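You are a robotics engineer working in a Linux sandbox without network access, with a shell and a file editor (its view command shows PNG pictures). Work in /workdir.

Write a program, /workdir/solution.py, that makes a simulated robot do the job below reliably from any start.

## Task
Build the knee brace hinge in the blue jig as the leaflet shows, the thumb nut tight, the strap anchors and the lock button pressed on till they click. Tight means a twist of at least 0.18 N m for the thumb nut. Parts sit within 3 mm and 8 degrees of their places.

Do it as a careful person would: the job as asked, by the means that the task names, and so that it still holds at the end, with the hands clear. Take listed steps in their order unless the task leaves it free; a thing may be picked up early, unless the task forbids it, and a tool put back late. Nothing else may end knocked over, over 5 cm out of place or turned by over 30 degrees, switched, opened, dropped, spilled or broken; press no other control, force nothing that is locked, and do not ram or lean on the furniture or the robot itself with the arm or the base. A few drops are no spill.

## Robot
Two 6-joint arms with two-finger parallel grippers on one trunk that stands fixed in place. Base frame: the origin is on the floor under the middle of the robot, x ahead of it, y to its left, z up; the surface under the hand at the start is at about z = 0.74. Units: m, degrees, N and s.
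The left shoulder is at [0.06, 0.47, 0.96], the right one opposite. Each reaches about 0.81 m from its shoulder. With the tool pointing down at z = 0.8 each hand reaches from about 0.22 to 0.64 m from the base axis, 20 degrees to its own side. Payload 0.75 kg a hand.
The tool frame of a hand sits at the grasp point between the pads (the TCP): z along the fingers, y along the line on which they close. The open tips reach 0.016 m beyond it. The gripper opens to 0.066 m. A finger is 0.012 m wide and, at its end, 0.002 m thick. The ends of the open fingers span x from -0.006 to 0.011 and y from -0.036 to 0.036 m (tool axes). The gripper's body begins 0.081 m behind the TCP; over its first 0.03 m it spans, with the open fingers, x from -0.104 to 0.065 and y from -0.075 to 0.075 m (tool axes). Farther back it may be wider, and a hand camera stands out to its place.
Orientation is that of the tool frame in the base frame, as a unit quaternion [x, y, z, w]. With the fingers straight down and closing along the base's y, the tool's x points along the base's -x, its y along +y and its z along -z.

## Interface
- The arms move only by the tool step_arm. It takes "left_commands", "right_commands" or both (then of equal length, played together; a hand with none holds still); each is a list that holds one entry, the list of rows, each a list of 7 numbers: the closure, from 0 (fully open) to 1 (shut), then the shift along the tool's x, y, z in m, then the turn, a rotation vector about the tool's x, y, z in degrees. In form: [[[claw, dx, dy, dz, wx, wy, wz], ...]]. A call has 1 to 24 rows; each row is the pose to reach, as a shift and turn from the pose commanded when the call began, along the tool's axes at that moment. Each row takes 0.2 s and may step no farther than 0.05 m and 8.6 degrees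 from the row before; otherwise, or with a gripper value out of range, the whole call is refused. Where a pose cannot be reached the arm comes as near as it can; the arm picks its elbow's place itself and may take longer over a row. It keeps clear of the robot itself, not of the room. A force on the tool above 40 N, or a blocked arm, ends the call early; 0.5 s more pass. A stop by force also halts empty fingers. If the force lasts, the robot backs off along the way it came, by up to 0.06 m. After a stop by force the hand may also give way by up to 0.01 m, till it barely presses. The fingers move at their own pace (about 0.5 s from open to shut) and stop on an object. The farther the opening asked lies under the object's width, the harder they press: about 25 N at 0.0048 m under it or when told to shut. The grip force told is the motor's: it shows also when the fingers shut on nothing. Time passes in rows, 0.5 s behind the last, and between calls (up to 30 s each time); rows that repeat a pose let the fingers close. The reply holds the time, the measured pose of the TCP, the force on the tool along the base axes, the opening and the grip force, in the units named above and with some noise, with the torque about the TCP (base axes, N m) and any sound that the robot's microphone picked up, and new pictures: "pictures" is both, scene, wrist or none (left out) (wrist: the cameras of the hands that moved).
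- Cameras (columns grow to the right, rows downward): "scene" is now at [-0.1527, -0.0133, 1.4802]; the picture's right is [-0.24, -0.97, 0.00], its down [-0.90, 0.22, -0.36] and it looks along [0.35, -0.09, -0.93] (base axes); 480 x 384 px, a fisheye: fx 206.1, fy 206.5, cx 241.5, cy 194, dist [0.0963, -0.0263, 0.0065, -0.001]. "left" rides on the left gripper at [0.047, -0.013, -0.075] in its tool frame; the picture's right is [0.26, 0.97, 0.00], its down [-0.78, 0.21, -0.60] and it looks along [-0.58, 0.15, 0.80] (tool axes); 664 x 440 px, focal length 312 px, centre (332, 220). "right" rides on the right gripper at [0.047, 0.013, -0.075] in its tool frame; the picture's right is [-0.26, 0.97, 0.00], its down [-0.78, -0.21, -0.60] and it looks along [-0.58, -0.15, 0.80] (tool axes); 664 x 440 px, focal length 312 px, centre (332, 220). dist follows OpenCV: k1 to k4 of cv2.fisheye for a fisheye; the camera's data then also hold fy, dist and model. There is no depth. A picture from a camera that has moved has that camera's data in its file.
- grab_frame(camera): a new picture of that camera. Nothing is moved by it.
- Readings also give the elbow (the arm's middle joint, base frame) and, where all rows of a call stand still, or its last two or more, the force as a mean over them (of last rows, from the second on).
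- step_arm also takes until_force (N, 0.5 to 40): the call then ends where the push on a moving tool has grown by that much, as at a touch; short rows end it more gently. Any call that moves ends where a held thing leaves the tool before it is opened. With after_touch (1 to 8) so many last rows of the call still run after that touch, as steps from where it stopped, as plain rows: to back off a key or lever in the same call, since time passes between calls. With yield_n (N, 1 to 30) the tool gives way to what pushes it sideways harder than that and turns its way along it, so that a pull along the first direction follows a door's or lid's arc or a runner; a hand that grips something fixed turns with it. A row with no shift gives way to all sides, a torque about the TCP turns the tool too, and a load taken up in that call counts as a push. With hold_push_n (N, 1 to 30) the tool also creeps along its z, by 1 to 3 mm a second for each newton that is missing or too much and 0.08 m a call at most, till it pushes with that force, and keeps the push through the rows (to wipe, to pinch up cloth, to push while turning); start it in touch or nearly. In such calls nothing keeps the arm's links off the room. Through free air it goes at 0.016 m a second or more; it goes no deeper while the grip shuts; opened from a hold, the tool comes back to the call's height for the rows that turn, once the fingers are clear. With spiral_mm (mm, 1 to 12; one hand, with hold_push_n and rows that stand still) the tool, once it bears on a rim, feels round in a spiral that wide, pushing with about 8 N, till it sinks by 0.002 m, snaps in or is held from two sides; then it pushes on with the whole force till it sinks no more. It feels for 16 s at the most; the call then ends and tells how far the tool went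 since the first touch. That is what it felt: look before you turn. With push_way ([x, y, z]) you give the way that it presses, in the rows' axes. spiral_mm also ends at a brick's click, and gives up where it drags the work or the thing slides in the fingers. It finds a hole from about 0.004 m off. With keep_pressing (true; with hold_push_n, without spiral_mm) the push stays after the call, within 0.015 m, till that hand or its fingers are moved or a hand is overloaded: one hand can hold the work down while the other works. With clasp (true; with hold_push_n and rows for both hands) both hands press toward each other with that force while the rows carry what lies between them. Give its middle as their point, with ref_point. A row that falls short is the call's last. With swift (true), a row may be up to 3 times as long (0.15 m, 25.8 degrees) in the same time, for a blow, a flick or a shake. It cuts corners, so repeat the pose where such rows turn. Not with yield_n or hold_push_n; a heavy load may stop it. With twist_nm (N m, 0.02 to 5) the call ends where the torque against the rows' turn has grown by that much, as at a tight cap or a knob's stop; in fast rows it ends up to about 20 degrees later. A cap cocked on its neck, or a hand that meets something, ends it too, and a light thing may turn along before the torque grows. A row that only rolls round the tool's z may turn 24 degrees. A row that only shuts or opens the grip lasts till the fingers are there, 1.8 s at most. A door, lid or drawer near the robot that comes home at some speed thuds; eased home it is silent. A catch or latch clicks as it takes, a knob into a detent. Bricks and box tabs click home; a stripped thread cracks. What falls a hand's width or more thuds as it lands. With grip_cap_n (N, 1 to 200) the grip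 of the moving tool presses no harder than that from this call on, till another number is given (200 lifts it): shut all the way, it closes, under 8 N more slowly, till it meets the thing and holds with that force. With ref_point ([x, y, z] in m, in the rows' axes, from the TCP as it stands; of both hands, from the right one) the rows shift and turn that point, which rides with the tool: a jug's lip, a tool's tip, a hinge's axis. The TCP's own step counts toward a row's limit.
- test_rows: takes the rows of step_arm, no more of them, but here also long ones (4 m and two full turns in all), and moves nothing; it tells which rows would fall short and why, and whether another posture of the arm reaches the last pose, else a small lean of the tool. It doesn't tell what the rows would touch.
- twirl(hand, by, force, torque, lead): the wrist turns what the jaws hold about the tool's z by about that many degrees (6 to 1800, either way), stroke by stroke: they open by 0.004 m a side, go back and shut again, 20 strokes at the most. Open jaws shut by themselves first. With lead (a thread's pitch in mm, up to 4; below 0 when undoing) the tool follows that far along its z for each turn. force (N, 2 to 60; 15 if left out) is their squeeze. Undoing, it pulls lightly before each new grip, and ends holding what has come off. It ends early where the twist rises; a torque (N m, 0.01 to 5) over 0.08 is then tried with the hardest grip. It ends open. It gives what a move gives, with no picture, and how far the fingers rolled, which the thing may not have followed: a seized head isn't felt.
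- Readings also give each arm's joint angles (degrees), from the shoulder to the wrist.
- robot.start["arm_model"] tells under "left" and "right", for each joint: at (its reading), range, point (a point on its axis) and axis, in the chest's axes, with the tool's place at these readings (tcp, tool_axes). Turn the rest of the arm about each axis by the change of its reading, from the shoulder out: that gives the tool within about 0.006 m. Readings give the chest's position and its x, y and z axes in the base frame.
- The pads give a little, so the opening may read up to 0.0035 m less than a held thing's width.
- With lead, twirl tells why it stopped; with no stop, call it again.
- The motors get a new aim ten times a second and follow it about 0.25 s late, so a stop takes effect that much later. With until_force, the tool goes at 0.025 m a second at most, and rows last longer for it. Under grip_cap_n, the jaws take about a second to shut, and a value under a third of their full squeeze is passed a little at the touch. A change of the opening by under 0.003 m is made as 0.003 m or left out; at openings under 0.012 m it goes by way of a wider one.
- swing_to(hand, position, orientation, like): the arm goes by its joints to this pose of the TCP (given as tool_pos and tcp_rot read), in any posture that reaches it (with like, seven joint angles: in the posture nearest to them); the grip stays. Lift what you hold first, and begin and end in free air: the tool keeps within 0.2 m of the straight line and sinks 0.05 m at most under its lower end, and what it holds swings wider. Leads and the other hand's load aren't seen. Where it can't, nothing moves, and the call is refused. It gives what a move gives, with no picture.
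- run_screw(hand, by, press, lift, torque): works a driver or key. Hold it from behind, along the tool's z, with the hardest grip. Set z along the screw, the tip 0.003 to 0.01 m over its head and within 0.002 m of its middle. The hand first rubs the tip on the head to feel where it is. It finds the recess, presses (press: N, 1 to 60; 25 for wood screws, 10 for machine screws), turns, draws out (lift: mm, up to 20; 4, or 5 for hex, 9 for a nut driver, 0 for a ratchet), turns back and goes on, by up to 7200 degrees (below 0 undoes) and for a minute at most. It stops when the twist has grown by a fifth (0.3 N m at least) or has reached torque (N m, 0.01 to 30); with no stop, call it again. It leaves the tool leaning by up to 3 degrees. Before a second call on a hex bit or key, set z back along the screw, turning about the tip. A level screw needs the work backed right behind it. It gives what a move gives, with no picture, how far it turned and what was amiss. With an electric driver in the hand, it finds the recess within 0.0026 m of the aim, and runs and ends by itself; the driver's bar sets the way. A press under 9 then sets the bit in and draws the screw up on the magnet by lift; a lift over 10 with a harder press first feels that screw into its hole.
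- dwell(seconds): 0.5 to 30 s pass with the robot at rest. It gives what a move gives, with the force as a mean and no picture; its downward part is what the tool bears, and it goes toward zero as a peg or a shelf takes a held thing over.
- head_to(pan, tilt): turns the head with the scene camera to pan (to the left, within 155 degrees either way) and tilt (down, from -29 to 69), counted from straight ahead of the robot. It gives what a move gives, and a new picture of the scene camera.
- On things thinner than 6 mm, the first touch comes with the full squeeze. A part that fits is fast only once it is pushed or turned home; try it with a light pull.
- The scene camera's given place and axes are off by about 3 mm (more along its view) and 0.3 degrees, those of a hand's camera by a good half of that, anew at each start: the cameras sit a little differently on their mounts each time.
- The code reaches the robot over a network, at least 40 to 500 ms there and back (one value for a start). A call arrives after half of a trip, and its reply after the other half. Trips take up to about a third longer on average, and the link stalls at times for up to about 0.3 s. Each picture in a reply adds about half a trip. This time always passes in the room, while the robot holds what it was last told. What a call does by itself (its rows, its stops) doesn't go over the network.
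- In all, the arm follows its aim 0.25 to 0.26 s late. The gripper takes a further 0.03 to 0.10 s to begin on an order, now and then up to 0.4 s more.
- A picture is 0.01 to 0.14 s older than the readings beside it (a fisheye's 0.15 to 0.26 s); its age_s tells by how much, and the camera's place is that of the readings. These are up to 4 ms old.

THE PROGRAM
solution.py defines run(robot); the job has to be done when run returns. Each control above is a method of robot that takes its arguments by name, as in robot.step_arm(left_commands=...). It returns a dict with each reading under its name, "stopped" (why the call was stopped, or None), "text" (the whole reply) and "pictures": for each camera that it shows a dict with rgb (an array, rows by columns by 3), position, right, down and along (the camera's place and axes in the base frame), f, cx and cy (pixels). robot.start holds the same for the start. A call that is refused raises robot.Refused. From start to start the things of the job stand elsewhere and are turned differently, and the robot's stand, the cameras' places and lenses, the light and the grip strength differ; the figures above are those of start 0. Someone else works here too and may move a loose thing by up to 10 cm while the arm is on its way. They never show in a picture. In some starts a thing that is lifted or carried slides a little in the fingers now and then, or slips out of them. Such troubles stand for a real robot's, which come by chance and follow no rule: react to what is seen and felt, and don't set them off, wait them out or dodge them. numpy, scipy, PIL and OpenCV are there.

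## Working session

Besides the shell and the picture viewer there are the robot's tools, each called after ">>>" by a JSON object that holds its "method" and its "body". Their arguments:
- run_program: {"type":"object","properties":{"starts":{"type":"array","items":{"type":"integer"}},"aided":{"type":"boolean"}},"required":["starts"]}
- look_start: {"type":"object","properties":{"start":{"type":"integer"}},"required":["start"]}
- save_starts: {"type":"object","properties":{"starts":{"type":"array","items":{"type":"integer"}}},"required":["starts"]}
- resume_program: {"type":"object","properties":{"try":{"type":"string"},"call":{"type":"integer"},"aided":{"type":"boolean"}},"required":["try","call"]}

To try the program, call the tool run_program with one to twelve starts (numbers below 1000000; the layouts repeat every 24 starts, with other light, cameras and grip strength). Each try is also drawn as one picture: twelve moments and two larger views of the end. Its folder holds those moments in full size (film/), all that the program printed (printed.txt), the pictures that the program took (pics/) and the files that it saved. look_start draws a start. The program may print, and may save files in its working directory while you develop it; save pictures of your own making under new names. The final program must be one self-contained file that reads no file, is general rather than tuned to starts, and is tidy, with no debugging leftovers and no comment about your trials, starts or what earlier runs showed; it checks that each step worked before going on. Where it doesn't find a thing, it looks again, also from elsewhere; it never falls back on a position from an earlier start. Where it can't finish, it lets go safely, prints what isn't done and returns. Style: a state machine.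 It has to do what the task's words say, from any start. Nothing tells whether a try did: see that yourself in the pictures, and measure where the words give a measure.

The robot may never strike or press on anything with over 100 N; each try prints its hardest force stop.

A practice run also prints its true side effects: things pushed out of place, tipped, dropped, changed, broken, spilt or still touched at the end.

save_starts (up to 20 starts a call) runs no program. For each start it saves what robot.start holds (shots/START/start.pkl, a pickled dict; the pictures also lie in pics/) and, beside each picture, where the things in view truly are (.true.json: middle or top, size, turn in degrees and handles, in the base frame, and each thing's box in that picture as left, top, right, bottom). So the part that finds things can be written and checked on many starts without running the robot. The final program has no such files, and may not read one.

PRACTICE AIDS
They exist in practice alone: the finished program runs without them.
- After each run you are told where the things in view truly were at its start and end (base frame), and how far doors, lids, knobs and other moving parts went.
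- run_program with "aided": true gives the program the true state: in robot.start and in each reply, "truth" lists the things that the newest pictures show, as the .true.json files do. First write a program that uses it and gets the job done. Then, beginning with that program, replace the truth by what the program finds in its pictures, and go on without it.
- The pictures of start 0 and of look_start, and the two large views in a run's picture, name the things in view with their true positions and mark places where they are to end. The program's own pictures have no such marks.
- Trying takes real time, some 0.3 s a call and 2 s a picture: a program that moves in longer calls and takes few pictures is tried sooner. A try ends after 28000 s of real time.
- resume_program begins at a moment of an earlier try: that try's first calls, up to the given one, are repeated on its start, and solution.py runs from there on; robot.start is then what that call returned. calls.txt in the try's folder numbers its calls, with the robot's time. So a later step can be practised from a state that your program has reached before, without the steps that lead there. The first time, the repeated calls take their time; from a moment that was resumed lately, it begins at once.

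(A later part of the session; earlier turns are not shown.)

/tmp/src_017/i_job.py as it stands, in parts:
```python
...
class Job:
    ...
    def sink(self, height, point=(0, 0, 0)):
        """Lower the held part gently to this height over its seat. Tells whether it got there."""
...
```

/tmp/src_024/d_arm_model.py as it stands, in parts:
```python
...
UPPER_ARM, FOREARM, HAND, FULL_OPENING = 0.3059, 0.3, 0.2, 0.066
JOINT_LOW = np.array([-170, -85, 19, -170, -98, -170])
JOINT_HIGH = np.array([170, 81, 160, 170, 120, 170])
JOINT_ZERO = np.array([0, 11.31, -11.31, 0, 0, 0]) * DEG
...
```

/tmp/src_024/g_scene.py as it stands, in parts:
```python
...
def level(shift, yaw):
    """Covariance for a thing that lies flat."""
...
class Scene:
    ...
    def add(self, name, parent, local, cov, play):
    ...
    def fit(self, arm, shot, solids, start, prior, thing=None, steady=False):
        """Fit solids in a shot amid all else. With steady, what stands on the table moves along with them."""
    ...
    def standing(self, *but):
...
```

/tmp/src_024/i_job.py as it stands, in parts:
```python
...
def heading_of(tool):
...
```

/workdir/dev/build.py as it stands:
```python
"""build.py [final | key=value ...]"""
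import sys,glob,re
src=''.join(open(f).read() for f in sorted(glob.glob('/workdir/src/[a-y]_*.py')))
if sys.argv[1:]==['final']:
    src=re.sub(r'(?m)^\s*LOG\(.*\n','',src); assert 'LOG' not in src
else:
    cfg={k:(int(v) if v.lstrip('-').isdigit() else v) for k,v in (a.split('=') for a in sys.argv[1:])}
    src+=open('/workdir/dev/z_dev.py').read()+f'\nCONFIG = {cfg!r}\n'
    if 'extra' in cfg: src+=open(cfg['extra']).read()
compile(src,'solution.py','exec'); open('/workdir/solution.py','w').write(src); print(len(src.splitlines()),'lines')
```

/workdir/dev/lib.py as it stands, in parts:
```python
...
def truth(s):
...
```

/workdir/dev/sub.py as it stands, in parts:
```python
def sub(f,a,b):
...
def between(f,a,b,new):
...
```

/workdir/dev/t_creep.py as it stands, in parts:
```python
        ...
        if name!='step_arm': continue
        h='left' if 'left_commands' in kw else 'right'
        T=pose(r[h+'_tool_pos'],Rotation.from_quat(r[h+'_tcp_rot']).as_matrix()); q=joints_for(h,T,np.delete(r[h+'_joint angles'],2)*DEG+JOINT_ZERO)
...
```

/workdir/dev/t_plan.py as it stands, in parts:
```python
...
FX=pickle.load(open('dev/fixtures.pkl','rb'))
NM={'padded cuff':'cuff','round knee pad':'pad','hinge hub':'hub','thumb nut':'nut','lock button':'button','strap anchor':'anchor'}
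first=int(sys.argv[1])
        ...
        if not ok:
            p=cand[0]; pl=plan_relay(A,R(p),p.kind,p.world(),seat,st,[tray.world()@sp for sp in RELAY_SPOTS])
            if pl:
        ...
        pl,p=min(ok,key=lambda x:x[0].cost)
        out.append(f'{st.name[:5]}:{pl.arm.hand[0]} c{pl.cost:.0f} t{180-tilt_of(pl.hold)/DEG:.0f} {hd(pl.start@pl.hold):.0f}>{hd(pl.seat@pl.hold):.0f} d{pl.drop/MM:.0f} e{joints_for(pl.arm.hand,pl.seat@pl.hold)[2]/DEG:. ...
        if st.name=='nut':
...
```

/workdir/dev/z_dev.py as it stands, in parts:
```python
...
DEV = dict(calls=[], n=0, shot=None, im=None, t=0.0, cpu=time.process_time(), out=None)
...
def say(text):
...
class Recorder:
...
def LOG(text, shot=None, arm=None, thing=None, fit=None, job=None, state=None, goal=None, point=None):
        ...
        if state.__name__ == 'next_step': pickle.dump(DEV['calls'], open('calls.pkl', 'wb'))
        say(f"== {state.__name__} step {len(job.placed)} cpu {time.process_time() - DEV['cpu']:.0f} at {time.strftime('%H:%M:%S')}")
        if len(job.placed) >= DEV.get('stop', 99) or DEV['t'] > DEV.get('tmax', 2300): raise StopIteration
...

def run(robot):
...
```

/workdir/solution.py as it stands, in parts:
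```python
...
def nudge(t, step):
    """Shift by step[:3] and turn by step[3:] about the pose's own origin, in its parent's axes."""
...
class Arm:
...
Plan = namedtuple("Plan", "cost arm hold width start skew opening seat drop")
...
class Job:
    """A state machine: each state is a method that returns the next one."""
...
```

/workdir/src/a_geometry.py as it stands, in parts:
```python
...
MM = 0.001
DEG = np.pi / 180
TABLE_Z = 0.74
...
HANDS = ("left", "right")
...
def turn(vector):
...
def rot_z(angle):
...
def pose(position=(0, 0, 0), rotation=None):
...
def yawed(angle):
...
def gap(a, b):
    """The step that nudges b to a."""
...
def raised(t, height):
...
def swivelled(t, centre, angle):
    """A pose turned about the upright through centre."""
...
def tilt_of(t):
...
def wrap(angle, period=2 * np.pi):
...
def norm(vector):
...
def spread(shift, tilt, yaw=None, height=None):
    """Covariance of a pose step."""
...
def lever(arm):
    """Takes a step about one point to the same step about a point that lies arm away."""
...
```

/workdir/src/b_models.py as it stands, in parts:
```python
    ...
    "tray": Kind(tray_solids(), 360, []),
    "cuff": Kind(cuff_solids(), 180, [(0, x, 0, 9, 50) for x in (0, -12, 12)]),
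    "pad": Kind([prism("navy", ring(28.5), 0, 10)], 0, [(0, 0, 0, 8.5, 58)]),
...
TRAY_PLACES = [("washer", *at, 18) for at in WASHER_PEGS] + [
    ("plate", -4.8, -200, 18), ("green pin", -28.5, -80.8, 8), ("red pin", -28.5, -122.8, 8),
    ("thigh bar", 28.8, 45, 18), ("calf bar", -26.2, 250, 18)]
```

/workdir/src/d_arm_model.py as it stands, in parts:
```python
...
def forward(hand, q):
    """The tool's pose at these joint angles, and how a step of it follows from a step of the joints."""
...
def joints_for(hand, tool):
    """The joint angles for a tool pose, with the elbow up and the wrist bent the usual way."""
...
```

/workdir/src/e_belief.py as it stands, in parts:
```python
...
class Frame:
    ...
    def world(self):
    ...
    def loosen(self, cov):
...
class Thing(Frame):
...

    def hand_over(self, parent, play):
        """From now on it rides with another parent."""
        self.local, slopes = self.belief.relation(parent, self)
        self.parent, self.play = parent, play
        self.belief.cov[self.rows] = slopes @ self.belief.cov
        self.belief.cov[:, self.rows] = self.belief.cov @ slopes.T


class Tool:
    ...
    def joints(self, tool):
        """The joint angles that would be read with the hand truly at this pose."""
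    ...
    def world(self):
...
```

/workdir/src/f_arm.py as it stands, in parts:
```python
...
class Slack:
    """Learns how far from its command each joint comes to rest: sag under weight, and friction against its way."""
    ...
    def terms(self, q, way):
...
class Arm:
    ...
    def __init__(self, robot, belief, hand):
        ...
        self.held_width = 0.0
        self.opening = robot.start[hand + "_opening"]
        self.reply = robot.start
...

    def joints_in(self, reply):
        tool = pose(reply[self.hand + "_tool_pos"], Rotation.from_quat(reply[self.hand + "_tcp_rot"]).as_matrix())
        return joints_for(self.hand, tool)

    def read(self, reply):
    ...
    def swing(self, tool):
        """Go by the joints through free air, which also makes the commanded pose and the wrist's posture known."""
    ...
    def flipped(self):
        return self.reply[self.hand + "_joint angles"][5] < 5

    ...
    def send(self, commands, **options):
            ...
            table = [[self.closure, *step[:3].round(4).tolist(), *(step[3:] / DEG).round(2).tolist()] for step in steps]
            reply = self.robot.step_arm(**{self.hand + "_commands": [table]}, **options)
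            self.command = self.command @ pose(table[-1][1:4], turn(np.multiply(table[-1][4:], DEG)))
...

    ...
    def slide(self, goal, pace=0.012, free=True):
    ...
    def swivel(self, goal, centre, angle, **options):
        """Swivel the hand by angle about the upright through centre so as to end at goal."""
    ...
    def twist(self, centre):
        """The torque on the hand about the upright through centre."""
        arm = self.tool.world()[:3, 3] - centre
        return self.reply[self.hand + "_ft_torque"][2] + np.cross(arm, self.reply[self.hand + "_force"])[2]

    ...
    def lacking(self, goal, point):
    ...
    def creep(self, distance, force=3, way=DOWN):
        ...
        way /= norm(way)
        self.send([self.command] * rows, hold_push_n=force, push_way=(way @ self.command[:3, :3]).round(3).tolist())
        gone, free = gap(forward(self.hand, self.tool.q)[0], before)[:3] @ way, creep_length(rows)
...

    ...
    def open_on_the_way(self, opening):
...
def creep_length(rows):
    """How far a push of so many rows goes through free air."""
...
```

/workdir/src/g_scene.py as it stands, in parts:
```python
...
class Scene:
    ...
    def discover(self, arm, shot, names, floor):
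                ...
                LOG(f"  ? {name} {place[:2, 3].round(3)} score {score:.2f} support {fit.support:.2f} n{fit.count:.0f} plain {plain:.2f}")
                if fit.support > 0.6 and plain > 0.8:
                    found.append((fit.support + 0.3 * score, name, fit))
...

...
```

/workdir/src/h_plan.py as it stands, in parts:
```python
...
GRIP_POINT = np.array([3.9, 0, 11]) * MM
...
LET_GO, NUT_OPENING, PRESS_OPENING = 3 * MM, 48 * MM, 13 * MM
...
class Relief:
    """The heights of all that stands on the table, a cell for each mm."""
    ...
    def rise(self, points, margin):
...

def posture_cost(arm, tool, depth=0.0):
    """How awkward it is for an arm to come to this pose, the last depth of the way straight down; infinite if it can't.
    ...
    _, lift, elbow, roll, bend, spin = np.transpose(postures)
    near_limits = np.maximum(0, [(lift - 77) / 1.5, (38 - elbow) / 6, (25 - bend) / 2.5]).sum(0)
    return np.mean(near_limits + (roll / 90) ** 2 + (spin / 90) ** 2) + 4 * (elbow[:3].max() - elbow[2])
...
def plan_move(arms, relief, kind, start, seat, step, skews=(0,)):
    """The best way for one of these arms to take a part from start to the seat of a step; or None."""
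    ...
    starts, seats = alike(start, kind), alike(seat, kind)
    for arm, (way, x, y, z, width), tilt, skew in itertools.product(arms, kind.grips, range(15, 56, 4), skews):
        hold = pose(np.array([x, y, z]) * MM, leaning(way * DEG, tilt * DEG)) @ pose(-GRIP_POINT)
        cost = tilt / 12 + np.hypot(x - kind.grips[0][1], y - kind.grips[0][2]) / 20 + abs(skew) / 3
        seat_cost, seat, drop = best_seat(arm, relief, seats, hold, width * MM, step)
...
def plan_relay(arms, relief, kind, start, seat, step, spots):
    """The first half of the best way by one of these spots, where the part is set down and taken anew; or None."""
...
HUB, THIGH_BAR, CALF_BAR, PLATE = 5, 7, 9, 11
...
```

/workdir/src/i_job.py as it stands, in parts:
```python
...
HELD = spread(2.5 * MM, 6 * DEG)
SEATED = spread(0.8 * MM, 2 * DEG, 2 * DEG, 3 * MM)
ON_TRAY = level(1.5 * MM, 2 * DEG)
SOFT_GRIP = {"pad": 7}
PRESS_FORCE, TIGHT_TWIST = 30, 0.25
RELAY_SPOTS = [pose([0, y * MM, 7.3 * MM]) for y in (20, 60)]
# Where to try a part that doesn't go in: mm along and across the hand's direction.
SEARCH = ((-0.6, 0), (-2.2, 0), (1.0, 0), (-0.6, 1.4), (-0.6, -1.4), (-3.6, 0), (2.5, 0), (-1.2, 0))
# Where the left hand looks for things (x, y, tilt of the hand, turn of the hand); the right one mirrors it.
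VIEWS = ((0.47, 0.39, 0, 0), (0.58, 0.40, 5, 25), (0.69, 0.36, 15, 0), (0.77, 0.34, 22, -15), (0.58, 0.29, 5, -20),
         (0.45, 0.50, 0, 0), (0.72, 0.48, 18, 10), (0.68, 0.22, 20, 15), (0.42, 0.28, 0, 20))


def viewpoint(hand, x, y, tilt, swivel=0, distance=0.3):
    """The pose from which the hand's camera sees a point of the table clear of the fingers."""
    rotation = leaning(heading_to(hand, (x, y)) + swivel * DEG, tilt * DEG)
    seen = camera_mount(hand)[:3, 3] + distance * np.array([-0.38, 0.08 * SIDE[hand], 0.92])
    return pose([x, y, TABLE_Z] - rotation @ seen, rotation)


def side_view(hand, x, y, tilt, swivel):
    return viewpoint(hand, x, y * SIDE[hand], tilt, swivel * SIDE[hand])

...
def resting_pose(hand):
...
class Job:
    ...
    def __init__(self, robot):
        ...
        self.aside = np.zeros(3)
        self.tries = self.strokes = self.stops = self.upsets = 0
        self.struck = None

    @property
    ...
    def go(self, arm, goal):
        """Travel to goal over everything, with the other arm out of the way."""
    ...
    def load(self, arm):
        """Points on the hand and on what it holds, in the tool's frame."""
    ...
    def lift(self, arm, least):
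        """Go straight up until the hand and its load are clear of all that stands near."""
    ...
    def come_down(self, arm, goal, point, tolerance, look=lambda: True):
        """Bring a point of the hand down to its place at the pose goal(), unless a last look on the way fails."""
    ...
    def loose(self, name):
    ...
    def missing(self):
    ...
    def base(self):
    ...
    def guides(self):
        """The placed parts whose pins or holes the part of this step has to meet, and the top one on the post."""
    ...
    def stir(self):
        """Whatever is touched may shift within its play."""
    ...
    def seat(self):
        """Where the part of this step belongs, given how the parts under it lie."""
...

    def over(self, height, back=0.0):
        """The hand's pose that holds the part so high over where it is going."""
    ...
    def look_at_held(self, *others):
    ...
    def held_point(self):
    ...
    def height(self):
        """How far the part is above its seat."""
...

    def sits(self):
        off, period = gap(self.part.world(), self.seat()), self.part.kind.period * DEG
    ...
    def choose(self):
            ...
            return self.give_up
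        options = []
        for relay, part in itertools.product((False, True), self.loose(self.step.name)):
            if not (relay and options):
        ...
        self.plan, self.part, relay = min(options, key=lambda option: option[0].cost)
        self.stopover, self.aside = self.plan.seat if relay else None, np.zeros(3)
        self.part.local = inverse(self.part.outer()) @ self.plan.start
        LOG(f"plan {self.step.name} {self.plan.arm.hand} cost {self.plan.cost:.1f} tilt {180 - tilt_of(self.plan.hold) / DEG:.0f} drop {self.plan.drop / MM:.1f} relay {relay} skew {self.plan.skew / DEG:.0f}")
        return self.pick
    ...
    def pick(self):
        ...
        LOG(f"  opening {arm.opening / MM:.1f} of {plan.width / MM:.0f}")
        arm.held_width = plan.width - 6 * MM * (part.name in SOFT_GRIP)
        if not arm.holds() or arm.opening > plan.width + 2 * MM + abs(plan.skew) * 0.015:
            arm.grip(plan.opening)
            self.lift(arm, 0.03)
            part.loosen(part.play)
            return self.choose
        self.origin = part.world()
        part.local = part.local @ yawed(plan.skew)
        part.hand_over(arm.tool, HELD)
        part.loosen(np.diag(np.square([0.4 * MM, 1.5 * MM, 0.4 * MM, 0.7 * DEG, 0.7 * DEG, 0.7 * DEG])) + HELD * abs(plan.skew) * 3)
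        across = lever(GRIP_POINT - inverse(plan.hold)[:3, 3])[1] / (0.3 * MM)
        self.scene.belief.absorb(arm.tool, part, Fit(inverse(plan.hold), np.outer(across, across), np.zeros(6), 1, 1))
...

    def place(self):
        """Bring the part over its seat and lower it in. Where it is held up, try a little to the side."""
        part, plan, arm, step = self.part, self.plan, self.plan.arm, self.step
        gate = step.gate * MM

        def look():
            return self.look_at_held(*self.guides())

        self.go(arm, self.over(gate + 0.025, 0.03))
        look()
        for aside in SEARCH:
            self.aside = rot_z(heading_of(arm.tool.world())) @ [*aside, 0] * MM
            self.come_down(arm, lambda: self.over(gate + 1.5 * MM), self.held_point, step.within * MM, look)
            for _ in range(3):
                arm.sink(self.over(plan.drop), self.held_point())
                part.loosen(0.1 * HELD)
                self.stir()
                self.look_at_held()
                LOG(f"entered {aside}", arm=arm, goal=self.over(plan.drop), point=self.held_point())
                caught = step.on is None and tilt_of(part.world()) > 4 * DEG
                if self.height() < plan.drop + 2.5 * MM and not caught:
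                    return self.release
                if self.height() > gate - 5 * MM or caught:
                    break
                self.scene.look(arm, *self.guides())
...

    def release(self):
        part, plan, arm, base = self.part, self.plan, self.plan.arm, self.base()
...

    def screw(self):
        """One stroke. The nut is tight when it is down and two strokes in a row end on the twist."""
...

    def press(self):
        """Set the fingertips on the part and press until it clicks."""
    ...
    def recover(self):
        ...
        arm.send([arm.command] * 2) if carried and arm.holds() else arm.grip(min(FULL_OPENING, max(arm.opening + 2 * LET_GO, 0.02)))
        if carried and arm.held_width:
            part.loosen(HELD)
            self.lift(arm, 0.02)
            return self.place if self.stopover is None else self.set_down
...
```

```bash
cd /workdir; python3 - <<'E'
import sys; sys.path.insert(0,'dev')
from sub import *
f='h_plan.py'
sub(f,"near_limits = np.maximum(0, [(lift - 77) / 1.5, (38 - elbow) / 6, (25 - bend) / 2.5]).sum(0)","near_limits = np.square(np.maximum(0, [(lift - 75) / 3.5, (42 - elbow) / 9, (28 - bend) / 6])).sum(0)")
sub(f,"itertools.product(arms, kind.grips, range(15, 56, 4), skews)","itertools.product(arms, kind.grips, range(7, 56, 4), skews)")
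sub(f,"cost = tilt / 12 + np.hypot(x - kind.grips[0][1], y - kind.grips[0][2]) / 20 + abs(skew) / 3","cost = max(tilt, 15) / 12 + norm(np.subtract((x, y, z, width), kind.grips[0][1:])) / 18 + abs(skew) / 3")
f='b_models.py'
sub(f,'[(0, x, 0, 9, 50) for x in (0, -12, 12)])','[(0, x, 0, 9, 50) for x in (0, -12, 12)] + [(way, 0, 0, 20.5, 8) for way in range(15, 180, 15)])')

f='i_job.py'
between(f,"HELD = ","def viewpoint",'''SEATED = spread(0.8 * MM, 2 * DEG, 2 * DEG, 3 * MM)
ON_TRAY = level(1.5 * MM, 2 * DEG)
SOFT_GRIP = {"pad": 7}
PRESS_FORCE, TIGHT_TWIST = 30, 0.27
# Where a part may be set down to be taken anew: in the tray's frame, and on either side of the table.
TRAY_SPOTS = [pose([0, y * MM, 7.3 * MM]) for y in (20, 60)]
TABLE_SPOTS = [pose([x, y * side, TABLE_Z]) for x in (0.55, 0.64) for y in (0.32, 0.41, 0.5) for side in (1, -1)]
# Where to try a part that doesn't go in: mm along and across the hand's direction.
SEARCH = ((0, 0), (-0.5, 0), (-1.8, 0), (1.3, 0), (-0.3, 1.4), (-0.3, -1.4), (-3, 0), (0, 0))
# Where the left hand looks for things (x, y, tilt of the hand, turn of the hand); the right one mirrors it.
VIEWS = ((0.44, 0.39, 0, 0), (0.6, 0.4, 5, 25), (0.4, 0.33, 0, 20), (0.69, 0.36, 15, 0), (0.58, 0.29, 5, -20),
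         (0.77, 0.34, 22, -15), (0.45, 0.5, 0, 0), (0.72, 0.48, 18, 10), (0.68, 0.22, 20, 15), (0.46, 0.12, 0, 0))


def in_fingers(part, shift, angle):
    """Covariance for a held part that may slide by shift (mm along the tool's axes) and turn about the fingertips."""
    about = lever(part.local[:3, 3] - GRIP_POINT)
    return about @ np.diag(np.square([*np.multiply(shift, MM), angle, angle, angle])) @ about.T


''')
sub(f,"        self.tries = self.strokes = self.stops = self.upsets = 0\n","        self.tries = self.strokes = self.stops = self.upsets = 0\n        self.twists = [0.08]\n")
between(f,"        options = []\n        for relay","        self.stopover, self.aside",'''        for spots in ([], [self.scene.tray.world() @ spot for spot in TRAY_SPOTS], TABLE_SPOTS):
            options = [(plan, part) for part in self.loose(self.step.name) if (plan := self.plan_for(part, spots))]
            if options:
                break
        else:
            return self.search
        self.plan, self.part = min(options, key=lambda option: option[0].cost)
''')
sub(f,"self.stopover, self.aside = self.plan.seat if relay else None, np.zeros(3)","self.stopover, self.aside = self.plan.seat if spots else None, np.zeros(3)")
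sub(f,"relay {relay} skew","relay {bool(spots)} width {self.plan.width / MM:.0f} skew")
sub(f,"    def over(self, height",'''    def plan_for(self, part, spots):
        """How to take a part to its seat: by way of one of the spots, if there are any."""
        task = (self.arms.values(), Relief(self.scene.standing(part)), part.kind, part.world(), self.seat(), self.step)
        return plan_relay(*task, spots) if spots else plan_move(*task)

    def over(self, height''')
sub(f,"arm.held_width = plan.width - 6 * MM * (part.name in SOFT_GRIP)","arm.held_width = plan.width * (0.7 if part.name in SOFT_GRIP else 1)")
between(f,"        part.hand_over(arm.tool, HELD)","        across = ",'''        part.hand_over(arm.tool)
        part.play = in_fingers(part, (2.5, 1.5, 2.5), 5 * DEG)
        part.loosen(in_fingers(part, (0.4, 1.5, 0.4), 0.7 * DEG) + part.play * abs(plan.skew) * 3)
''')
sub('e_belief.py',"def hand_over(self, parent, play):","def hand_over(self, parent):")
sub('e_belief.py',"        self.parent, self.play = parent, play\n        self.belief.cov[self.rows]","        self.parent = parent\n        self.belief.cov[self.rows]")
between(f,"    def place(self):","    def release(self):",'''    def place(self):
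        """Bring the part over its seat and lower it in. Where it is held up, try a little to the side."""
        plan, arm, step = self.plan, self.plan.arm, self.step
        gate = step.gate * MM
        stages = [gate - 6 * MM, plan.drop] if gate - plan.drop > 15 * MM else [plan.drop]

        def look():
            return self.look_at_held(*self.guides())

        for aside in SEARCH:
            self.go(arm, self.over(gate + 0.025, 0.03))
            look()
            if not within_reach(arm, self.over(plan.drop)):
                break
            self.aside = rot_z(heading_of(arm.tool.world())) @ [*aside, 0] * MM
            self.come_down(arm, lambda: self.over(gate + 1.5 * MM), self.held_point, step.within * MM, look)
            if all(self.lower(height) for height in stages):
                return self.release
            arm.rise(gate + 12 * MM - min(self.height(), self.grip_height()), 0.006)
            self.part.loosen(0.1 * self.part.play)
        self.stopover = self.origin
        return self.set_down

''')
sub(f,"    def sits(self):",'''    def grip_height(self):
        """How far the fingertips are above where they will be with the part in its seat."""
        return -self.plan.arm.lacking(self.over(0), GRIP_POINT)[2]

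    def lower(self, height):
        """Sink the held part to this height over its seat. Tells whether it has gone in so far."""
        part, arm = self.part, self.plan.arm
        arm.sink(self.over(height), self.held_point())
        part.loosen(0.1 * part.play)
        self.stir()
        self.look_at_held()
        LOG(f"entered {height / MM:.0f} at {self.height() / MM:.1f} tilt {tilt_of(part.world()) / DEG:.1f}", arm=arm, goal=self.over(height), point=self.held_point())
        caught = self.step.on is None and tilt_of(part.world()) > 4 * DEG
        return self.height() < height + 2.8 * MM and norm(gap(part.world(), self.seat())[:2]) < 4 * MM and not caught

    def sits(self):''')
sub('h_plan.py',"def posture_cost(arm",'''def within_reach(arm, tool):
    q = arm.tool.joints(tool) / DEG
    return (q > JOINT_LOW - 3).all() and (q < JOINT_HIGH + 1).all()


def posture_cost(arm''')
between(f,"    def screw(self):","    def press(self):",'''    def wind(self, start, centre, pieces):
        """Grip the nut and turn it through a stroke, piece by piece. Tells whether the twist rose to tight on the way."""
        arm, angle = self.stroke.arm, self.stroke.angle / pieces
        arm.open_on_the_way(0)
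        for k in range(1, pieces + 1):
            end = raised(swivelled(start, centre, -k * angle), -1.5 * MM * k / pieces)
            arm.swivel(end, centre, -angle, free=False, fingers_first=k == 1, grip_cap_n=200)
            LOG(f"turned {k}/{pieces} twist {arm.twist(centre):.2f}", arm=arm, goal=end)
            if arm.twist(centre) > np.median(self.twists) + TIGHT_TWIST:
                arm.slide(arm.tool.world(), free=False)
                return True
            self.twists.append(arm.twist(centre))
        return False

    def screw(self):
        """One stroke. The nut is tight when it is down and two strokes in a row end on the twist."""
        nut, arm = self.part, self.stroke.arm
        centre, start, heading = nut.world()[:3, 3], self.stroke_start(), heading_of(arm.tool.world())
        left = self.height() + self.step.home * MM
        tight = self.wind(start, centre, int(self.stroke.angle / ((13 if left < 1.1 * MM or self.stops else 45) * DEG)) + 1)
        turned, gripped = wrap(heading - heading_of(arm.tool.world())), arm.opening > 0.03
        self.strokes, self.stops = self.strokes + 1, self.stops + 1 if tight and gripped and left < 2.2 * MM else 0
        arm.open_on_the_way(NUT_OPENING)
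        arm.swivel(start, centre, turned, fingers_first=True)
        nut.local = nut.local @ yawed(-turned)
        nut.loosen(spread(0.1 * MM, 0.1 * DEG, 8 * DEG, 0.4 * MM))
        self.placed[HUB].loosen(level(0.4 * MM, 0))
        seen = self.scene.look(arm, nut)[0]
        LOG(f"stroke {self.strokes} turned {turned / DEG:.0f} tight {tight} height {self.height() / MM:.1f}", arm=arm, goal=self.stroke_start())
        worn_out = self.strokes * self.stroke.angle > 24 * np.pi
        if self.stops < 2 and (seen or gripped) and not worn_out:
            return self.screw
        self.lift(arm, 0.03)
        for part in self.placed:
            part.loosen(level(0.4 * MM, 0.5 * DEG))
        return self.next_step if self.stops >= 2 else self.give_up if worn_out else self.check

''')
sub(f,"            part.loosen(HELD)\n","            part.loosen(part.play)\n")
sub(f,'''        self.lift(arm, 0.03)
        if part is None:''','''        self.lift(arm, 0.03)
        if arm.flipped():
            arm.rise(0.1)
            arm.swing(resting_pose(arm.hand))
        if part is None:''')
sub(f,"if carried and arm.held_width:","if carried and arm.held_width and not arm.flipped():")
sub('g_scene.py',"if fit.support > 0.6 and plain > 0.8:","if fit.support > 0.6 and plain > (0.7 if fit.support > 0.9 else 0.8):")
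s=open('dev/t_plan.py').read().replace('RELAY_SPOTS','TRAY_SPOTS').replace("e{joints_for","W{pl.width/MM:.0f} e{joints_for"); open('dev/t_plan.py','w').write(s)
E
grep -n "HELD" src/*.py; (python3 dev/t_plan.py 0 0 1 2 3 4 5 6 7 8 9 > /tmp/p1.txt 2>&1 &  python3 dev/t_plan.py 0 10 11 12 13 14 15 16 17 18 19 > /tmp/p2.txt 2>&1; wait); cat /tmp/p1.txt /tmp/p2.txt | cut -d'|' -f1-7,9,11,13
```

```text
0 8 [0.586 0.016] -1 | cuff:l c6 t19 -67>-46 d0 W8 e40 w25 | cuff:l c2 t7 -20>-1 d0 W50 e40 w26 | cuff:r c7 t27 48>29 d0 W8 e43 w32 | cuff:r c3 t15 4>-1 d0 W50 e41 w23 | pad:l c8 t43 -69>-9 d4 W58 e33 w54 | hub:l c7 t43 -30>-31 d0 W8 e47 w25 | thigh:l c8 t35 -92>-91 d0 W22 e43 w42 | calf :r c7 t39 88>89 d3 W22 e39 w38 | plate:r c11 t51 16>17 d0 W58 e36 w38 
1 7 [0.586 0.01 ] -1 | cuff:l c6 t15 -2>-1 d0 W50 e31 w19 | cuff:l c2 t11 -3>-1 d0 W50 e45 w25 | cuff:r c6 t31 177>-1 d0 W50 e39 w83 | cuff:r c3 t11 7>-1 d0 W50 e37 w24 | pad:l c8 t43 5>-9 d4 W58 e30 w28 | hub:l c6 t47 -26>-19 d0 W8 e44 w28 | thigh:l c8 t35 -90>-91 d0 W22 e42 w39 | calf :r c7 t39 90>89 d3 W22 e40 w38 | plate:r c9 t47 60>59 d0 W58 e40 w32 
2 7 [0.595 0.008] 0 | cuff:l c6 t27 -149>0 d0 W50 e40 w70 | cuff:l c2 t11 -13>0 d0 W50 e42 w25 | cuff:r c7 t31 177>0 d0 W50 e36 w87 | cuff:r c4 t11 24>0 d0 W50 e38 w21 | pad:l c10 t43 -50>-16 d7 W58 e31 w34 | hub:l c6 t43 -23>-36 d0 W8 e42 w31 | thigh:l c7 t39 -90>-90 d1 W22 e39 w42 | calf :r c8 t39 90>90 d1 W22 e34 w42 | plate:r c9 t47 60>60 d0 W58 e36 w31 
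3 7 [0.589 0.01 ] -1 | cuff:l c6 t15 0>-1 d0 W50 e29 w20 | cuff:l c3 t7 -3>-1 d0 W50 e37 w24 | cuff:r c7 t23 51>29 d0 W8 e36 w29 | cuff:r c3 t11 7>-1 d0 W50 e35 w27 | pad:l c10 t47 49>-9 d5 W58 e33 w59 | hub:l c6 t43 -30>-37 d0 W8 e45 w27 | thigh:l c7 t39 -94>-91 d1 W22 e40 w45 | calf :r c7 t39 86>89 d3 W22 e39 w37 | plate:r c10 t47 56>59 d0 W58 e39 w32 
4 8 [0.586 0.011] 0 | cuff:l c5 t15 23>0 d0 W50 e32 w21 | cuff:l c2 t11 -5>0 d0 W50 e47 w27 | cuff:r c7 t23 59>45 d0 W8 e37 w25 | cuff:r c4 t11 -7>0 d0 W50 e35 w22 | pad:l c8 t39 -35>-16 d6 W58 e31 w28 | hub:l c7 t47 -53>-18 d0 W8 e44 w52 | thigh:l c7 t35 -90>-90 d2 W22 e42 w39 | calf :r c7 t39 90>90 d1 W22 e38 w38 | plate:r c9 t47 60>60 d0 W58 e39 w32 
5 7 [0.589 0.013] -1 | cuff:l c6 t23 -176>-1 d0 W50 e38 w69 | cuff:l c3 t7 -4>-1 d0 W50 e37 w26 | cuff:r c7 t27 58>29 d0 W8 e43 w30 | cuff:r c3 t15 14>-1 d0 W50 e41 w22 | pad:l c8 t43 -51>-9 d4 W58 e30 w37 | hub:l c6 t43 -15>-49 d0 W8 e45 w27 | thigh:l c7 t39 -88>-91 d1 W22 e41 w42 | calf :r c9 t39 92>89 d5 W22 e45 w41 | plate:r c9 t47 62>59 d0 W58 e38 w30 
6 7 [0.592 0.01 ] -1 | cuff:l c7 t23 -62>-61 d0 W8 e38 w25 | cuff:l c3 t7 15>-1 d0 W50 e35 w26 | cuff:r c7 t31 -145>-1 d0 W50 e37 w80 | cuff:r c3 t15 0>-1 d0 W50 e41 w23 | pad:l c10 t47 44>-9 d5 W58 e32 w55 | hub:l c7 t43 -35>-37 d0 W8 e44 w30 | thigh:l c8 t39 -90>-91 d1 W22 e39 w41 | calf :r c7 t43 90>89 d2 W22 e40 w37 | plate:r c9 t47 60>59 d0 W58 e37 w30 
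7 7 [0.601 0.01 ] -1 | cuff:l c7 t23 -179>-1 d0 W50 e37 w73 | cuff:l c2 t11 6>-1 d0 W50 e38 w26 | cuff:r c8 t27 45>44 d0 W8 e39 w24 | cuff:r c5 t11 8>-1 d0 W50 e35 w20 | pad:l c10 t47 -71>-17 d8 W58 e36 w55 | hub:l c6 t47 4>-25 d0 W8 e42 w24 | thigh:l c8 t43 -88>-91 d0 W22 e37 w41 | calf :r c8 t43 92>89 d2 W22 e35 w35 | plate:r c10 t47 62>59 d0 W58 e33 w33 
8 7 [0.592 0.004] -1 | cuff:l c6 t27 -178>-1 d0 W50 e40 w72 | cuff:l c3 t11 17>-1 d0 W50 e41 w22 | cuff:r c7 t23 52>29 d0 W8 e37 w27 | cuff:r c5 t11 -6>-1 d0 W50 e35 w26 | pad:l c10 t43 13>-17 d8 W58 e32 w28 | hub:l c6 t43 -33>-43 d0 W8 e42 w30 | thigh:l c8 t39 -89>-91 d0 W22 e40 w42 | calf :r c7 t39 91>89 d1 W22 e39 w42 | plate:r c8 t43 61>59 d0 W58 e34 w27 
9 7 [0.586 0.013] -1 | cuff:l c5 t15 7>-1 d0 W50 e32 w23 | cuff:l c2 t7 11>-1 d0 W50 e39 w28 | cuff:r c7 t23 60>44 d0 W8 e37 w26 | cuff:r c4 t11 20>-1 d0 W50 e36 w22 | pad:l c8 t43 7>-9 d4 W58 e31 w27 | hub:l c6 t43 -35>-31 d0 W8 e46 w37 | thigh:l c7 t35 -89>-91 d0 W22 e42 w41 | calf :r c7 t43 91>89 d2 W22 e42 w39 | plate:r c9 t47 61>59 d0 W58 e39 w31 
10 7 [0.586 0.007] -1 | cuff:l c6 t23 -170>-1 d0 W50 e38 w68 | cuff:l c2 t7 9>-1 d0 W50 e37 w29 | cuff:r c7 t23 64>59 d0 W8 e35 w24 | cuff:r c4 t11 -1>-1 d0 W50 e38 w21 | pad:l c9 t47 -71>-9 d5 W58 e33 w58 | hub:l c8 t55 -38>-7 d0 W8 e40 w31 | thigh:l c7 t35 -95>-91 d0 W22 e41 w46 | calf :r c7 t43 85>89 d2 W22 e43 w34 | plate:r c10 t47 13>17 d0 W58 e35 w33 
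11 7 [0.59  0.061] -1 | cuff:l c3 t11 15>-1 d0 W50 e39 w23 | cuff:l c2 t7 -4>-1 d0 W50 e47 w25 | cuff:r c9 t47 156>-1 d0 W50 e34 w94 | cuff:r c6 t19 -2>-1 d0 W50 e37 w19 | pad:l c3 t35 -5>-9 d0 W58 e40 w30 | hub:l c6 t43 -26>-19 d0 W8 e55 w31 | thigh:l c8 t35 -91>-91 d2 W22 e46 w42 | calf :r c9 t43 89>89 d5 W22 e38 w35 | plate:l c8 t43 -61>-61 d0 W58 e53 w29 
12 7 [0.589 0.013] -1 | cuff:l c6 t15 -7>-1 d0 W50 e30 w19 | cuff:l c2 t11 2>-1 d0 W50 e44 w24 | cuff:r c6 t31 -11>-1 d0 W50 e37 w23 | cuff:r c4 t11 11>-1 d0 W50 e34 w23 | pad:l c8 t43 4>-9 d4 W58 e30 w27 | hub:l c6 t43 -33>-43 d0 W8 e46 w31 | thigh:l c8 t39 -90>-91 d1 W22 e41 w43 | calf :r c9 t47 90>89 d2 W22 e43 w36 | plate:r c9 t47 60>59 d0 W58 e38 w29 
13 8 [0.58  0.017] 0 | cuff:l c4 t15 15>0 d0 W50 e37 w22 | cuff:l c2 t7 0>0 d0 W50 e44 w27 | cuff:r c8 t27 65>60 d0 W8 e41 w23 | cuff:r c3 t11 -14>0 d0 W50 e36 w24 | pad:l c7 t39 -41>-8 d1 W58 e29 w26 | hub:l c6 t43 -26>-30 d0 W8 e49 w27 | thigh:l c7 t35 -92>-90 d2 W22 e46 w42 | calf :r c8 t43 88>90 d2 W22 e42 w36 | plate:r c10 t47 58>60 d0 W58 e40 w30 
14 7 [0.586 0.007] -1 | cuff:l c6 t15 -4>-1 d0 W50 e29 w20 | cuff:l c3 t7 3>-1 d0 W50 e37 w26 | cuff:r c7 t27 71>59 d0 W8 e42 w29 | cuff:r c3 t11 -15>-1 d0 W50 e38 w25 | pad:l c9 t47 -63>-9 d5 W58 e33 w49 | hub:l c6 t43 -16>-31 d0 W8 e44 w26 | thigh:l c7 t35 -95>-91 d0 W22 e41 w46 | calf :r c7 t43 85>89 d2 W22 e43 w35 | plate:r c10 t47 13>17 d0 W58 e35 w32 
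15 8 [0.583 0.004] -1 | cuff:l c5 t15 5>-1 d0 W50 e30 w22 | cuff:l c3 t11 -38>-1 d0 W50 e45 w25 | cuff:r c7 t23 56>44 d0 W8 e41 w23 | cuff:r c3 t11 1>-1 d0 W50 e40 w21 | pad:l c9 t47 -39>-9 d5 W58 e33 w32 | hub:l c6 t47 -19>-19 d0 W8 e43 w26 | thigh:l c8 t35 -86>-91 d0 W22 e42 w37 | calf :r c8 t43 94>89 d2 W22 e45 w42 | plate:r c8 t43 64>59 d0 W58 e38 w27 
16 7 [0.592 0.011] 0 | cuff:l c7 t19 -48>-45 d0 W8 e36 w24 | cuff:l c2 t11 -2>0 d0 W50 e44 w24 | cuff:r c8 t27 42>45 d0 W8 e42 w23 | cuff:r c4 t11 6>0 d0 W50 e38 w22 | pad:l c9 t43 8>-16 d7 W58 e34 w27 | hub:l c7 t43 -33>-36 d0 W8 e44 w27 | thigh:l c7 t39 -90>-90 d1 W22 e41 w42 | calf :r c8 t43 90>90 d2 W22 e37 w38 | plate:r c9 t47 60>60 d0 W58 e37 w30 
17 6 [0.595 0.008] 0 | cuff:l c6 t27 -173>0 d0 W50 e40 w72 | cuff:l c3 t7 2>0 d0 W50 e34 w24 | cuff:r c6 t31 -16>0 d0 W50 e36 w26 | cuff:r c4 t11 -1>0 d0 W50 e38 w24 | pad:l c9 t43 9>-16 d7 W58 e31 w29 | hub:l c6 t43 -29>-42 d0 W8 e42 w30 | thigh:l c7 t39 -89>-90 d1 W22 e39 w44 | calf :r c9 t43 91>90 d5 W22 e43 w41 | plate:r c9 t47 61>60 d0 W58 e36 w29 
18 7 [0.586 0.013] -1 | cuff:l c6 t23 -174>-1 d0 W50 e40 w66 | cuff:l c2 t7 -14>-1 d0 W50 e39 w28 | cuff:r c7 t23 52>44 d0 W8 e37 w28 | cuff:r c3 t11 7>-1 d0 W50 e36 w27 | pad:l c9 t43 16>-9 d4 W58 e31 w28 | hub:l c6 t43 -32>-55 d0 W8 e44 w30 | thigh:l c7 t35 -89>-91 d0 W22 e42 w42 | calf :r c9 t39 91>89 d5 W22 e47 w42 | plate:r c9 t47 61>59 d0 W58 e39 w29 
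19 7 [0.589 0.022] -1 | cuff:l c5 t15 26>-1 d0 W50 e34 w22 | cuff:l c2 t11 -1>-1 d0 W50 e46 w25 | cuff:r c7 t35 174>-1 d0 W50 e38 w88 | cuff:r c4 t11 4>-1 d0 W50 e37 w23 | pad:l c7 t43 -38>-9 d2 W58 e34 w27 | hub:l c8 t51 -27>-13 d0 W8 e47 w26 | thigh:l c7 t35 -87>-91 d0 W22 e42 w39 | calf :r c8 t43 93>89 d2 W22 e39 w41 | plate:r c9 t47 63>59 d0 W58 e34 w31 
```

```bash
cd /workdir; cat > /tmp/x.py <<'E'
Plan.__new__.__defaults__ = (0.0,)
Job.stroke = Job.origin = Job.stopover = Job.last_seen = Job.struck = None
Job.aside = np.zeros(3); Job.strokes = Job.stops = Job.upsets = 0; Arm.held_width = 0.0; Job.twists = [0.08]
_load = load_snapshot
def load_snapshot(path, robot):
    job, state, n = _load(path, robot)
    for arm in job.arms.values():
        if len(arm.slack.values) == 30:
            arm.command = nudge(arm.command, arm.slack.values[24:]); arm.slack.values = arm.slack.values[:24]
    return job, state, n
E
cp /tmp/x.py dev/x_shim.py; cp /tmp/x.py /tmp/x2.py; echo "Job.reach_nut = Job.next_step" >> /tmp/x2.py
python3 dev/build.py snap=/workdir/runs/017_start3/snap/725_choose.pkl extra=/tmp/x2.py; cat dev/rp.py | head -50; python3 -m pyflakes solution.py 2>&1 | head
```

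```text
2082 lines
"""offline replay helpers"""
exec(open('/workdir/dev/lib.py').read())
exec(open('/workdir/dev/z_dev.py').read().replace("def run(robot)","def dev_run(robot)"))
def rundir(r): return glob.glob(f'/workdir/runs/{r}*')[0]
def calls_of(r):
    d=rundir(r); C=pickle.load(open(d+'/calls.pkl','rb')); pics=[f for f in sorted(glob.glob(d+'/pics/*.png'),key=lambda f:int(os.path.basename(f).split('_')[0])) if not os.path.basename(f).startswith('000')]
    need=[p for n,name,kw,rep in C for p in rep['pictures'].values()]
    for p,f in zip(need,pics[len(pics)-len(need):] if C[0][0]>1 else pics): p['file']=f
    return C
def withrgb(rep):
    rep=dict(rep); rep['pictures']={c:dict(p,rgb=cv2.imread(p['file'])[...,::-1].copy()) for c,p in rep['pictures'].items()}; return rep
class Replay:
    class Refused(Exception): pass
    def __init__(s,r,after=0):
        s.C=[c for c in calls_of(r) if c[0]>after]; s.start=None
    def __getattr__(s,name):
        def call(**kw):
            while s.C:
                n,nm,k,rep=s.C.pop(0)
                if nm==name and k.keys()==kw.keys() and k.get('camera')==kw.get('camera'): DEV['n']=n-1; return withrgb(rep)
            raise StopIteration
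        return call
def snaps(r): return sorted(glob.glob(rundir(r)+'/snap/*.pkl'),key=os.path.getmtime)
def replay(r,snap,stop=99,out='/tmp/rp'):
    """snap: file name prefix such as 003_survey"""
    os.makedirs(out,exist_ok=True); f=[f for f in snaps(r) if os.path.basename(f).startswith(snap)][0]; os.chdir(out)
    rob=Recorder(Replay(r,int(os.path.basename(f).split('_')[0]))); job,state,DEV['n']=load_snapshot(f,rob); DEV.update(stop=stop,out=None,calls=[])
    try: job.run(getattr(job,state))
    except StopIteration: pass
    flush_overlay(); return job
if __name__=='__main__':
    os.system('rm -rf /tmp/rp'); replay(sys.argv[1],sys.argv[2],int(sys.argv[3]) if len(sys.argv)>3 else 99); print(open('/tmp/rp/log.txt').read())
python3.13: No module named pyflakes
```

```bash
cd /workdir; cat > dev/fake.py <<'E'
"""fake.py start [chance of a stop] : dry run of the state logic on an ideal robot, without pictures"""
exec(open('/workdir/dev/lib.py').read())
exec(open('/workdir/dev/z_dev.py').read().replace("def run(robot)","def dev_run(robot)"))
s=int(sys.argv[1]); P=float(sys.argv[2]) if len(sys.argv)>2 else 0; rng=np.random.default_rng(s)
FX=pickle.load(open('/workdir/dev/fixtures.pkl','rb'))
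NM={'padded cuff':'cuff','round knee pad':'pad','hinge hub':'hub','thumb nut':'nut','lock button':'button','strap anchor':'anchor'}
class Ideal:
    class Refused(Exception): pass
    def __init__(s,start):
        s.start=start; s.t=0; s.state={k:v for k,v in start.items() if k.startswith(('left','right'))}; s.cmd={}; s.turned=0
        s.q={h:joints_for(h,pose(start[h+'_tool_pos'],Rotation.from_quat(start[h+'_tcp_rot']).as_matrix())) for h in HANDS}
    def settle(s,h):
        qc=joints_for(h,s.cmd[h]); v=Slack(h); c=qc+v.terms(qc,np.zeros(6))@v.values; band=(v.terms(qc,-np.ones(6))-v.terms(qc,np.zeros(6)))@v.values
        s.q[h]=np.clip(s.q[h],c-band,c+band); q=s.q[h]/DEG
        if q[4]<8 or abs(q[3])>172 or abs(q[5])>172 or q[1]>81.5 or q[2]<12: say(f'!!!! posture {h} {q.round()}')
    def reply(s,**k):
        for h in HANDS:
            T=forward(h,s.q[h])[0]; s.state.update({h+'_tool_pos':T[:3,3].tolist(),h+'_tcp_rot':Rotation.from_matrix(T[:3,:3]).as_quat().tolist(),h+'_joint angles':np.insert((s.q[h]-JOINT_ZERO)/DEG,2,0).tolist()})
        return dict(s.state,t=s.t,text=k.get('text',''),stopped=k.get('stopped'),pictures={})
    def swing_to(s,hand,position,orientation,like):
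        s.cmd[hand]=pose(position,Rotation.from_quat(orientation).as_matrix()); s.settle(hand); return s.reply()
    def step_arm(s,**kw):
        h='left' if 'left_commands' in kw else 'right'; rows=np.array(kw[h+'_commands'][0]); base=s.cmd[h]; assert 1<=len(rows)<=24
        prev=np.eye(4)
        for r in rows:
            T=pose(r[1:4],turn(r[4:]*DEG)); g=gap(T,prev); assert norm(g[:3])<=.05 and norm(g[3:])<=8.6*DEG and 0<=r[0]<=1; prev=T
            s.cmd[h]=base@T; s.settle(h)
        if 'hold_push_n' in kw:
            s.cmd[h]=s.cmd[h]@pose(np.array(kw['push_way'])*(creep_length(len(rows)) if kw['hold_push_n']<10 else .002)); s.settle(h)
        s.t+=.5+.2*len(rows); op=(1-rows[-1,0])*FULL_OPENING
        if rows[-1,0]==1: op=s.state[h+'_opening'] if s.state[h+'_opening']==0 else .035 if job.state in('screw',) else job.plan.width-.001
        s.state[h+'_opening']=op; s.state[h+'_ft_torque']=[0,0,0]; s.state[h+'_force']=[0,0,0]
        if job.state=='screw' and rows[-1,0]==1:
            if job.height()>-.0072: job.part.local=raised(job.part.local,-.0003)
            else: s.state[h+'_ft_torque']=[0,0,.6]
        if rng.random()<P:
            s.cmd[h]=forward(h,s.q[h])[0]
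            if rng.random()<.5 and rows[-1,0]==1: s.state[h+'_opening']=0.
            return s.reply(stopped='fake stop')
        return s.reply(text='click' if kw.get('hold_push_n',0)>10 else '')
def look(sc,arm,*things): return [True]*len(things)
def stock(sc,arm,shot,wanted,floor=0):
    for t in sc.things: t.lost=False
class Sh: anchored=True
Scene.look=look; Scene.photograph=lambda *a:Sh(); Scene.take_stock=stock
os.makedirs('/tmp/fk',exist_ok=True); d=pickle.load(open(f'/workdir/shots/{s}/start.pkl','rb')); T=truth(s); os.chdir('/tmp/fk'); DEV['tmax']=1e9
job=Job(Recorder(Ideal(d))); sc=job.scene; c=np.eye(6)*1e-6
_LOG=LOG
def LOG(text,job=None,state=None,**k):
    if job is not None: job.state=state.__name__; say(f'== {state.__name__} step {len(job.placed)}')
    else: _LOG(text,**k)
job.state='start'
for h,a in job.arms.items(): a.swing(resting_pose(h))
sc.jig=sc.add('jig',None,FX[s][0],c,c); sc.tray=sc.add('tray',None,FX[s][1],c,c)
for n,*at in TRAY_PLACES: sc.add(n,sc.tray,pose(np.array(at)*MM),c,c)
for t in T:
    if t['name'] in NM:
        Q=pose([*t['centre'][:2],.74],rot_z((t['yaw']+90)*DEG)); sc.add(NM[t['name']],None,Q@pose([-.0075*(t['name']=='hinge hub'),0,0]),c,c)
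for k,n in enumerate(job.missing()): sc.add(n,None,pose([.56+.07*(k//2),.53*(-1 if n in('nut','button') or k%2 else 1),.74]),c,c)
job.run(job.survey); print('t',DEV['t'],'calls',DEV['n'],'upsets',job.upsets)
E
time python3 dev/fake.py 3; grep -c . /tmp/fk/log.txt; grep "!!!!\|heal" /tmp/fk/log.txt | head -20
```

```text
The hinge is built.
t 782.9999999999984 calls 420 upsets 0
502
real	0m11.949s
user	0m14.177s
sys	0m0.124s
```

```bash
cd /workdir; for s in 0 1 2 4 5 6 7 11; do python3 dev/fake.py $s 2>&1 | tail -3 | tr '\n' ' '; grep "!!!!\|heal" /tmp/fk/log.txt | head -3; echo; done; for s in 8 9 10 12 13 14; do python3 dev/fake.py $s 0.03 2>&1 | tail -4 | tr '\n' ' '; grep "!!!!" /tmp/fk/log.txt | head -3; echo; done
```

```text
The hinge is built. t 839.5999999999976 calls 438 upsets 0 
The hinge is built. t 826.1999999999986 calls 440 upsets 0 
The hinge is built. t 808.0999999999979 calls 425 upsets 0 
The hinge is built. t 780.7999999999985 calls 420 upsets 0 
The hinge is built. t 790.2999999999985 calls 419 upsets 0 
The hinge is built. t 790.1999999999981 calls 420 upsets 0 
The hinge is built. t 799.0999999999985 calls 425 upsets 0 
The hinge is built. t 795.3999999999974 calls 432 upsets 0 
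The hinge is built. t 990.5999999999965 calls 534 upsets 13 
The hinge is built. t 867.6999999999982 calls 479 upsets 10 
The hinge is built. t 942.5999999999977 calls 520 upsets 15 
The hinge is built. t 1069.4999999999975 calls 579 upsets 19 
The hinge is built. t 918.1999999999971 calls 506 upsets 15 
Not done: nut, button, anchor, anchor, anchor, anchor t 835.4999999999985 calls 453 upsets 20 
```

>>> {"method": "resume_program", "body": {"try": "017_start3", "call": 725, "aided": true}}

```text
start 3: the program ran to its end; ended at 1587 s after 328 calls; force stops 0; side effects: none; picture: runs/025_start3/film.png
truly, at the start (base frame, m): round knee pad middle [0.646, 0.34, 0.745], turned -89.0 degrees; hinge hub middle [0.699, 0.429, 0.763], turned -84.0 degrees; nylon washer middle [0.454, -0.035, 0.759], turned -94.0 degrees; long thigh bar middle [0.467, 0.134, 0.764], turned -94.0 degrees; nylon washer middle [0.398, -0.031, 0.759], turned -94.0 degrees; short calf bar middle [0.413, 0.146, 0.76], turned -94.0 degrees; nylon washer middle [0.45, -0.095, 0.759], turned -94.0 degrees; angle plate middle [0.415, -0.212, 0.762], turned -94.0 degrees; green stop pin middle [0.393, -0.091, 0.765], turned -94.0 degrees; red stop pin middle [0.39, -0.133, 0.765], turned -94.0 degrees; padded cuff middle [0.441, 0.339, 0.753], turned -90.0 degrees; padded cuff middle [0.4, 0.458, 0.753], turned -93.0 degrees; padded cuff middle [0.452, -0.327, 0.753], turned -83.0 degrees; padded cuff middle [0.458, -0.455, 0.753], turned -69.0 degrees; thumb nut middle [0.628, -0.289, 0.752], turned -53.0 degrees; lock button middle [0.665, -0.355, 0.747], turned -51.0 degrees
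truly, at the end (base frame, m): round knee pad middle [0.593, 0.01, 0.757], turned -155.0 degrees; hinge hub middle [0.599, 0.01, 0.785], turned -89.0 degrees; long thigh bar middle [0.591, 0.114, 0.778], turned -90.0 degrees; short calf bar middle [0.592, -0.084, 0.78], turned -90.0 degrees; nylon washer middle [0.591, 0.009, 0.769], turned -65.0 degrees; angle plate middle [0.599, 0.009, 0.789], turned -89.0 degrees; green stop pin middle [0.573, 0.019, 0.785], turned -74.0 degrees; red stop pin middle [0.574, -0.003, 0.785], turned -78.0 degrees; padded cuff middle [0.592, 0.205, 0.772], turned -90.0 degrees; padded cuff middle [0.591, 0.115, 0.772], turned -90.0 degrees; padded cuff middle [0.591, -0.166, 0.779], turned -90.0 degrees; padded cuff middle [0.592, -0.086, 0.779], turned -90.0 degrees; thumb nut middle [0.591, 0.009, 0.812], turned -83.0 degrees; lock button middle [0.591, 0.065, 0.779], turned 88.0 degrees; strap anchor middle [0.591, 0.115, 0.779], turned -91.0 degrees; strap anchor middle [0.592, 0.205, 0.779], turned -90.0 degrees
The hinge is built.
placed 20 t 1586.5 calls 1053 cpu 17
```

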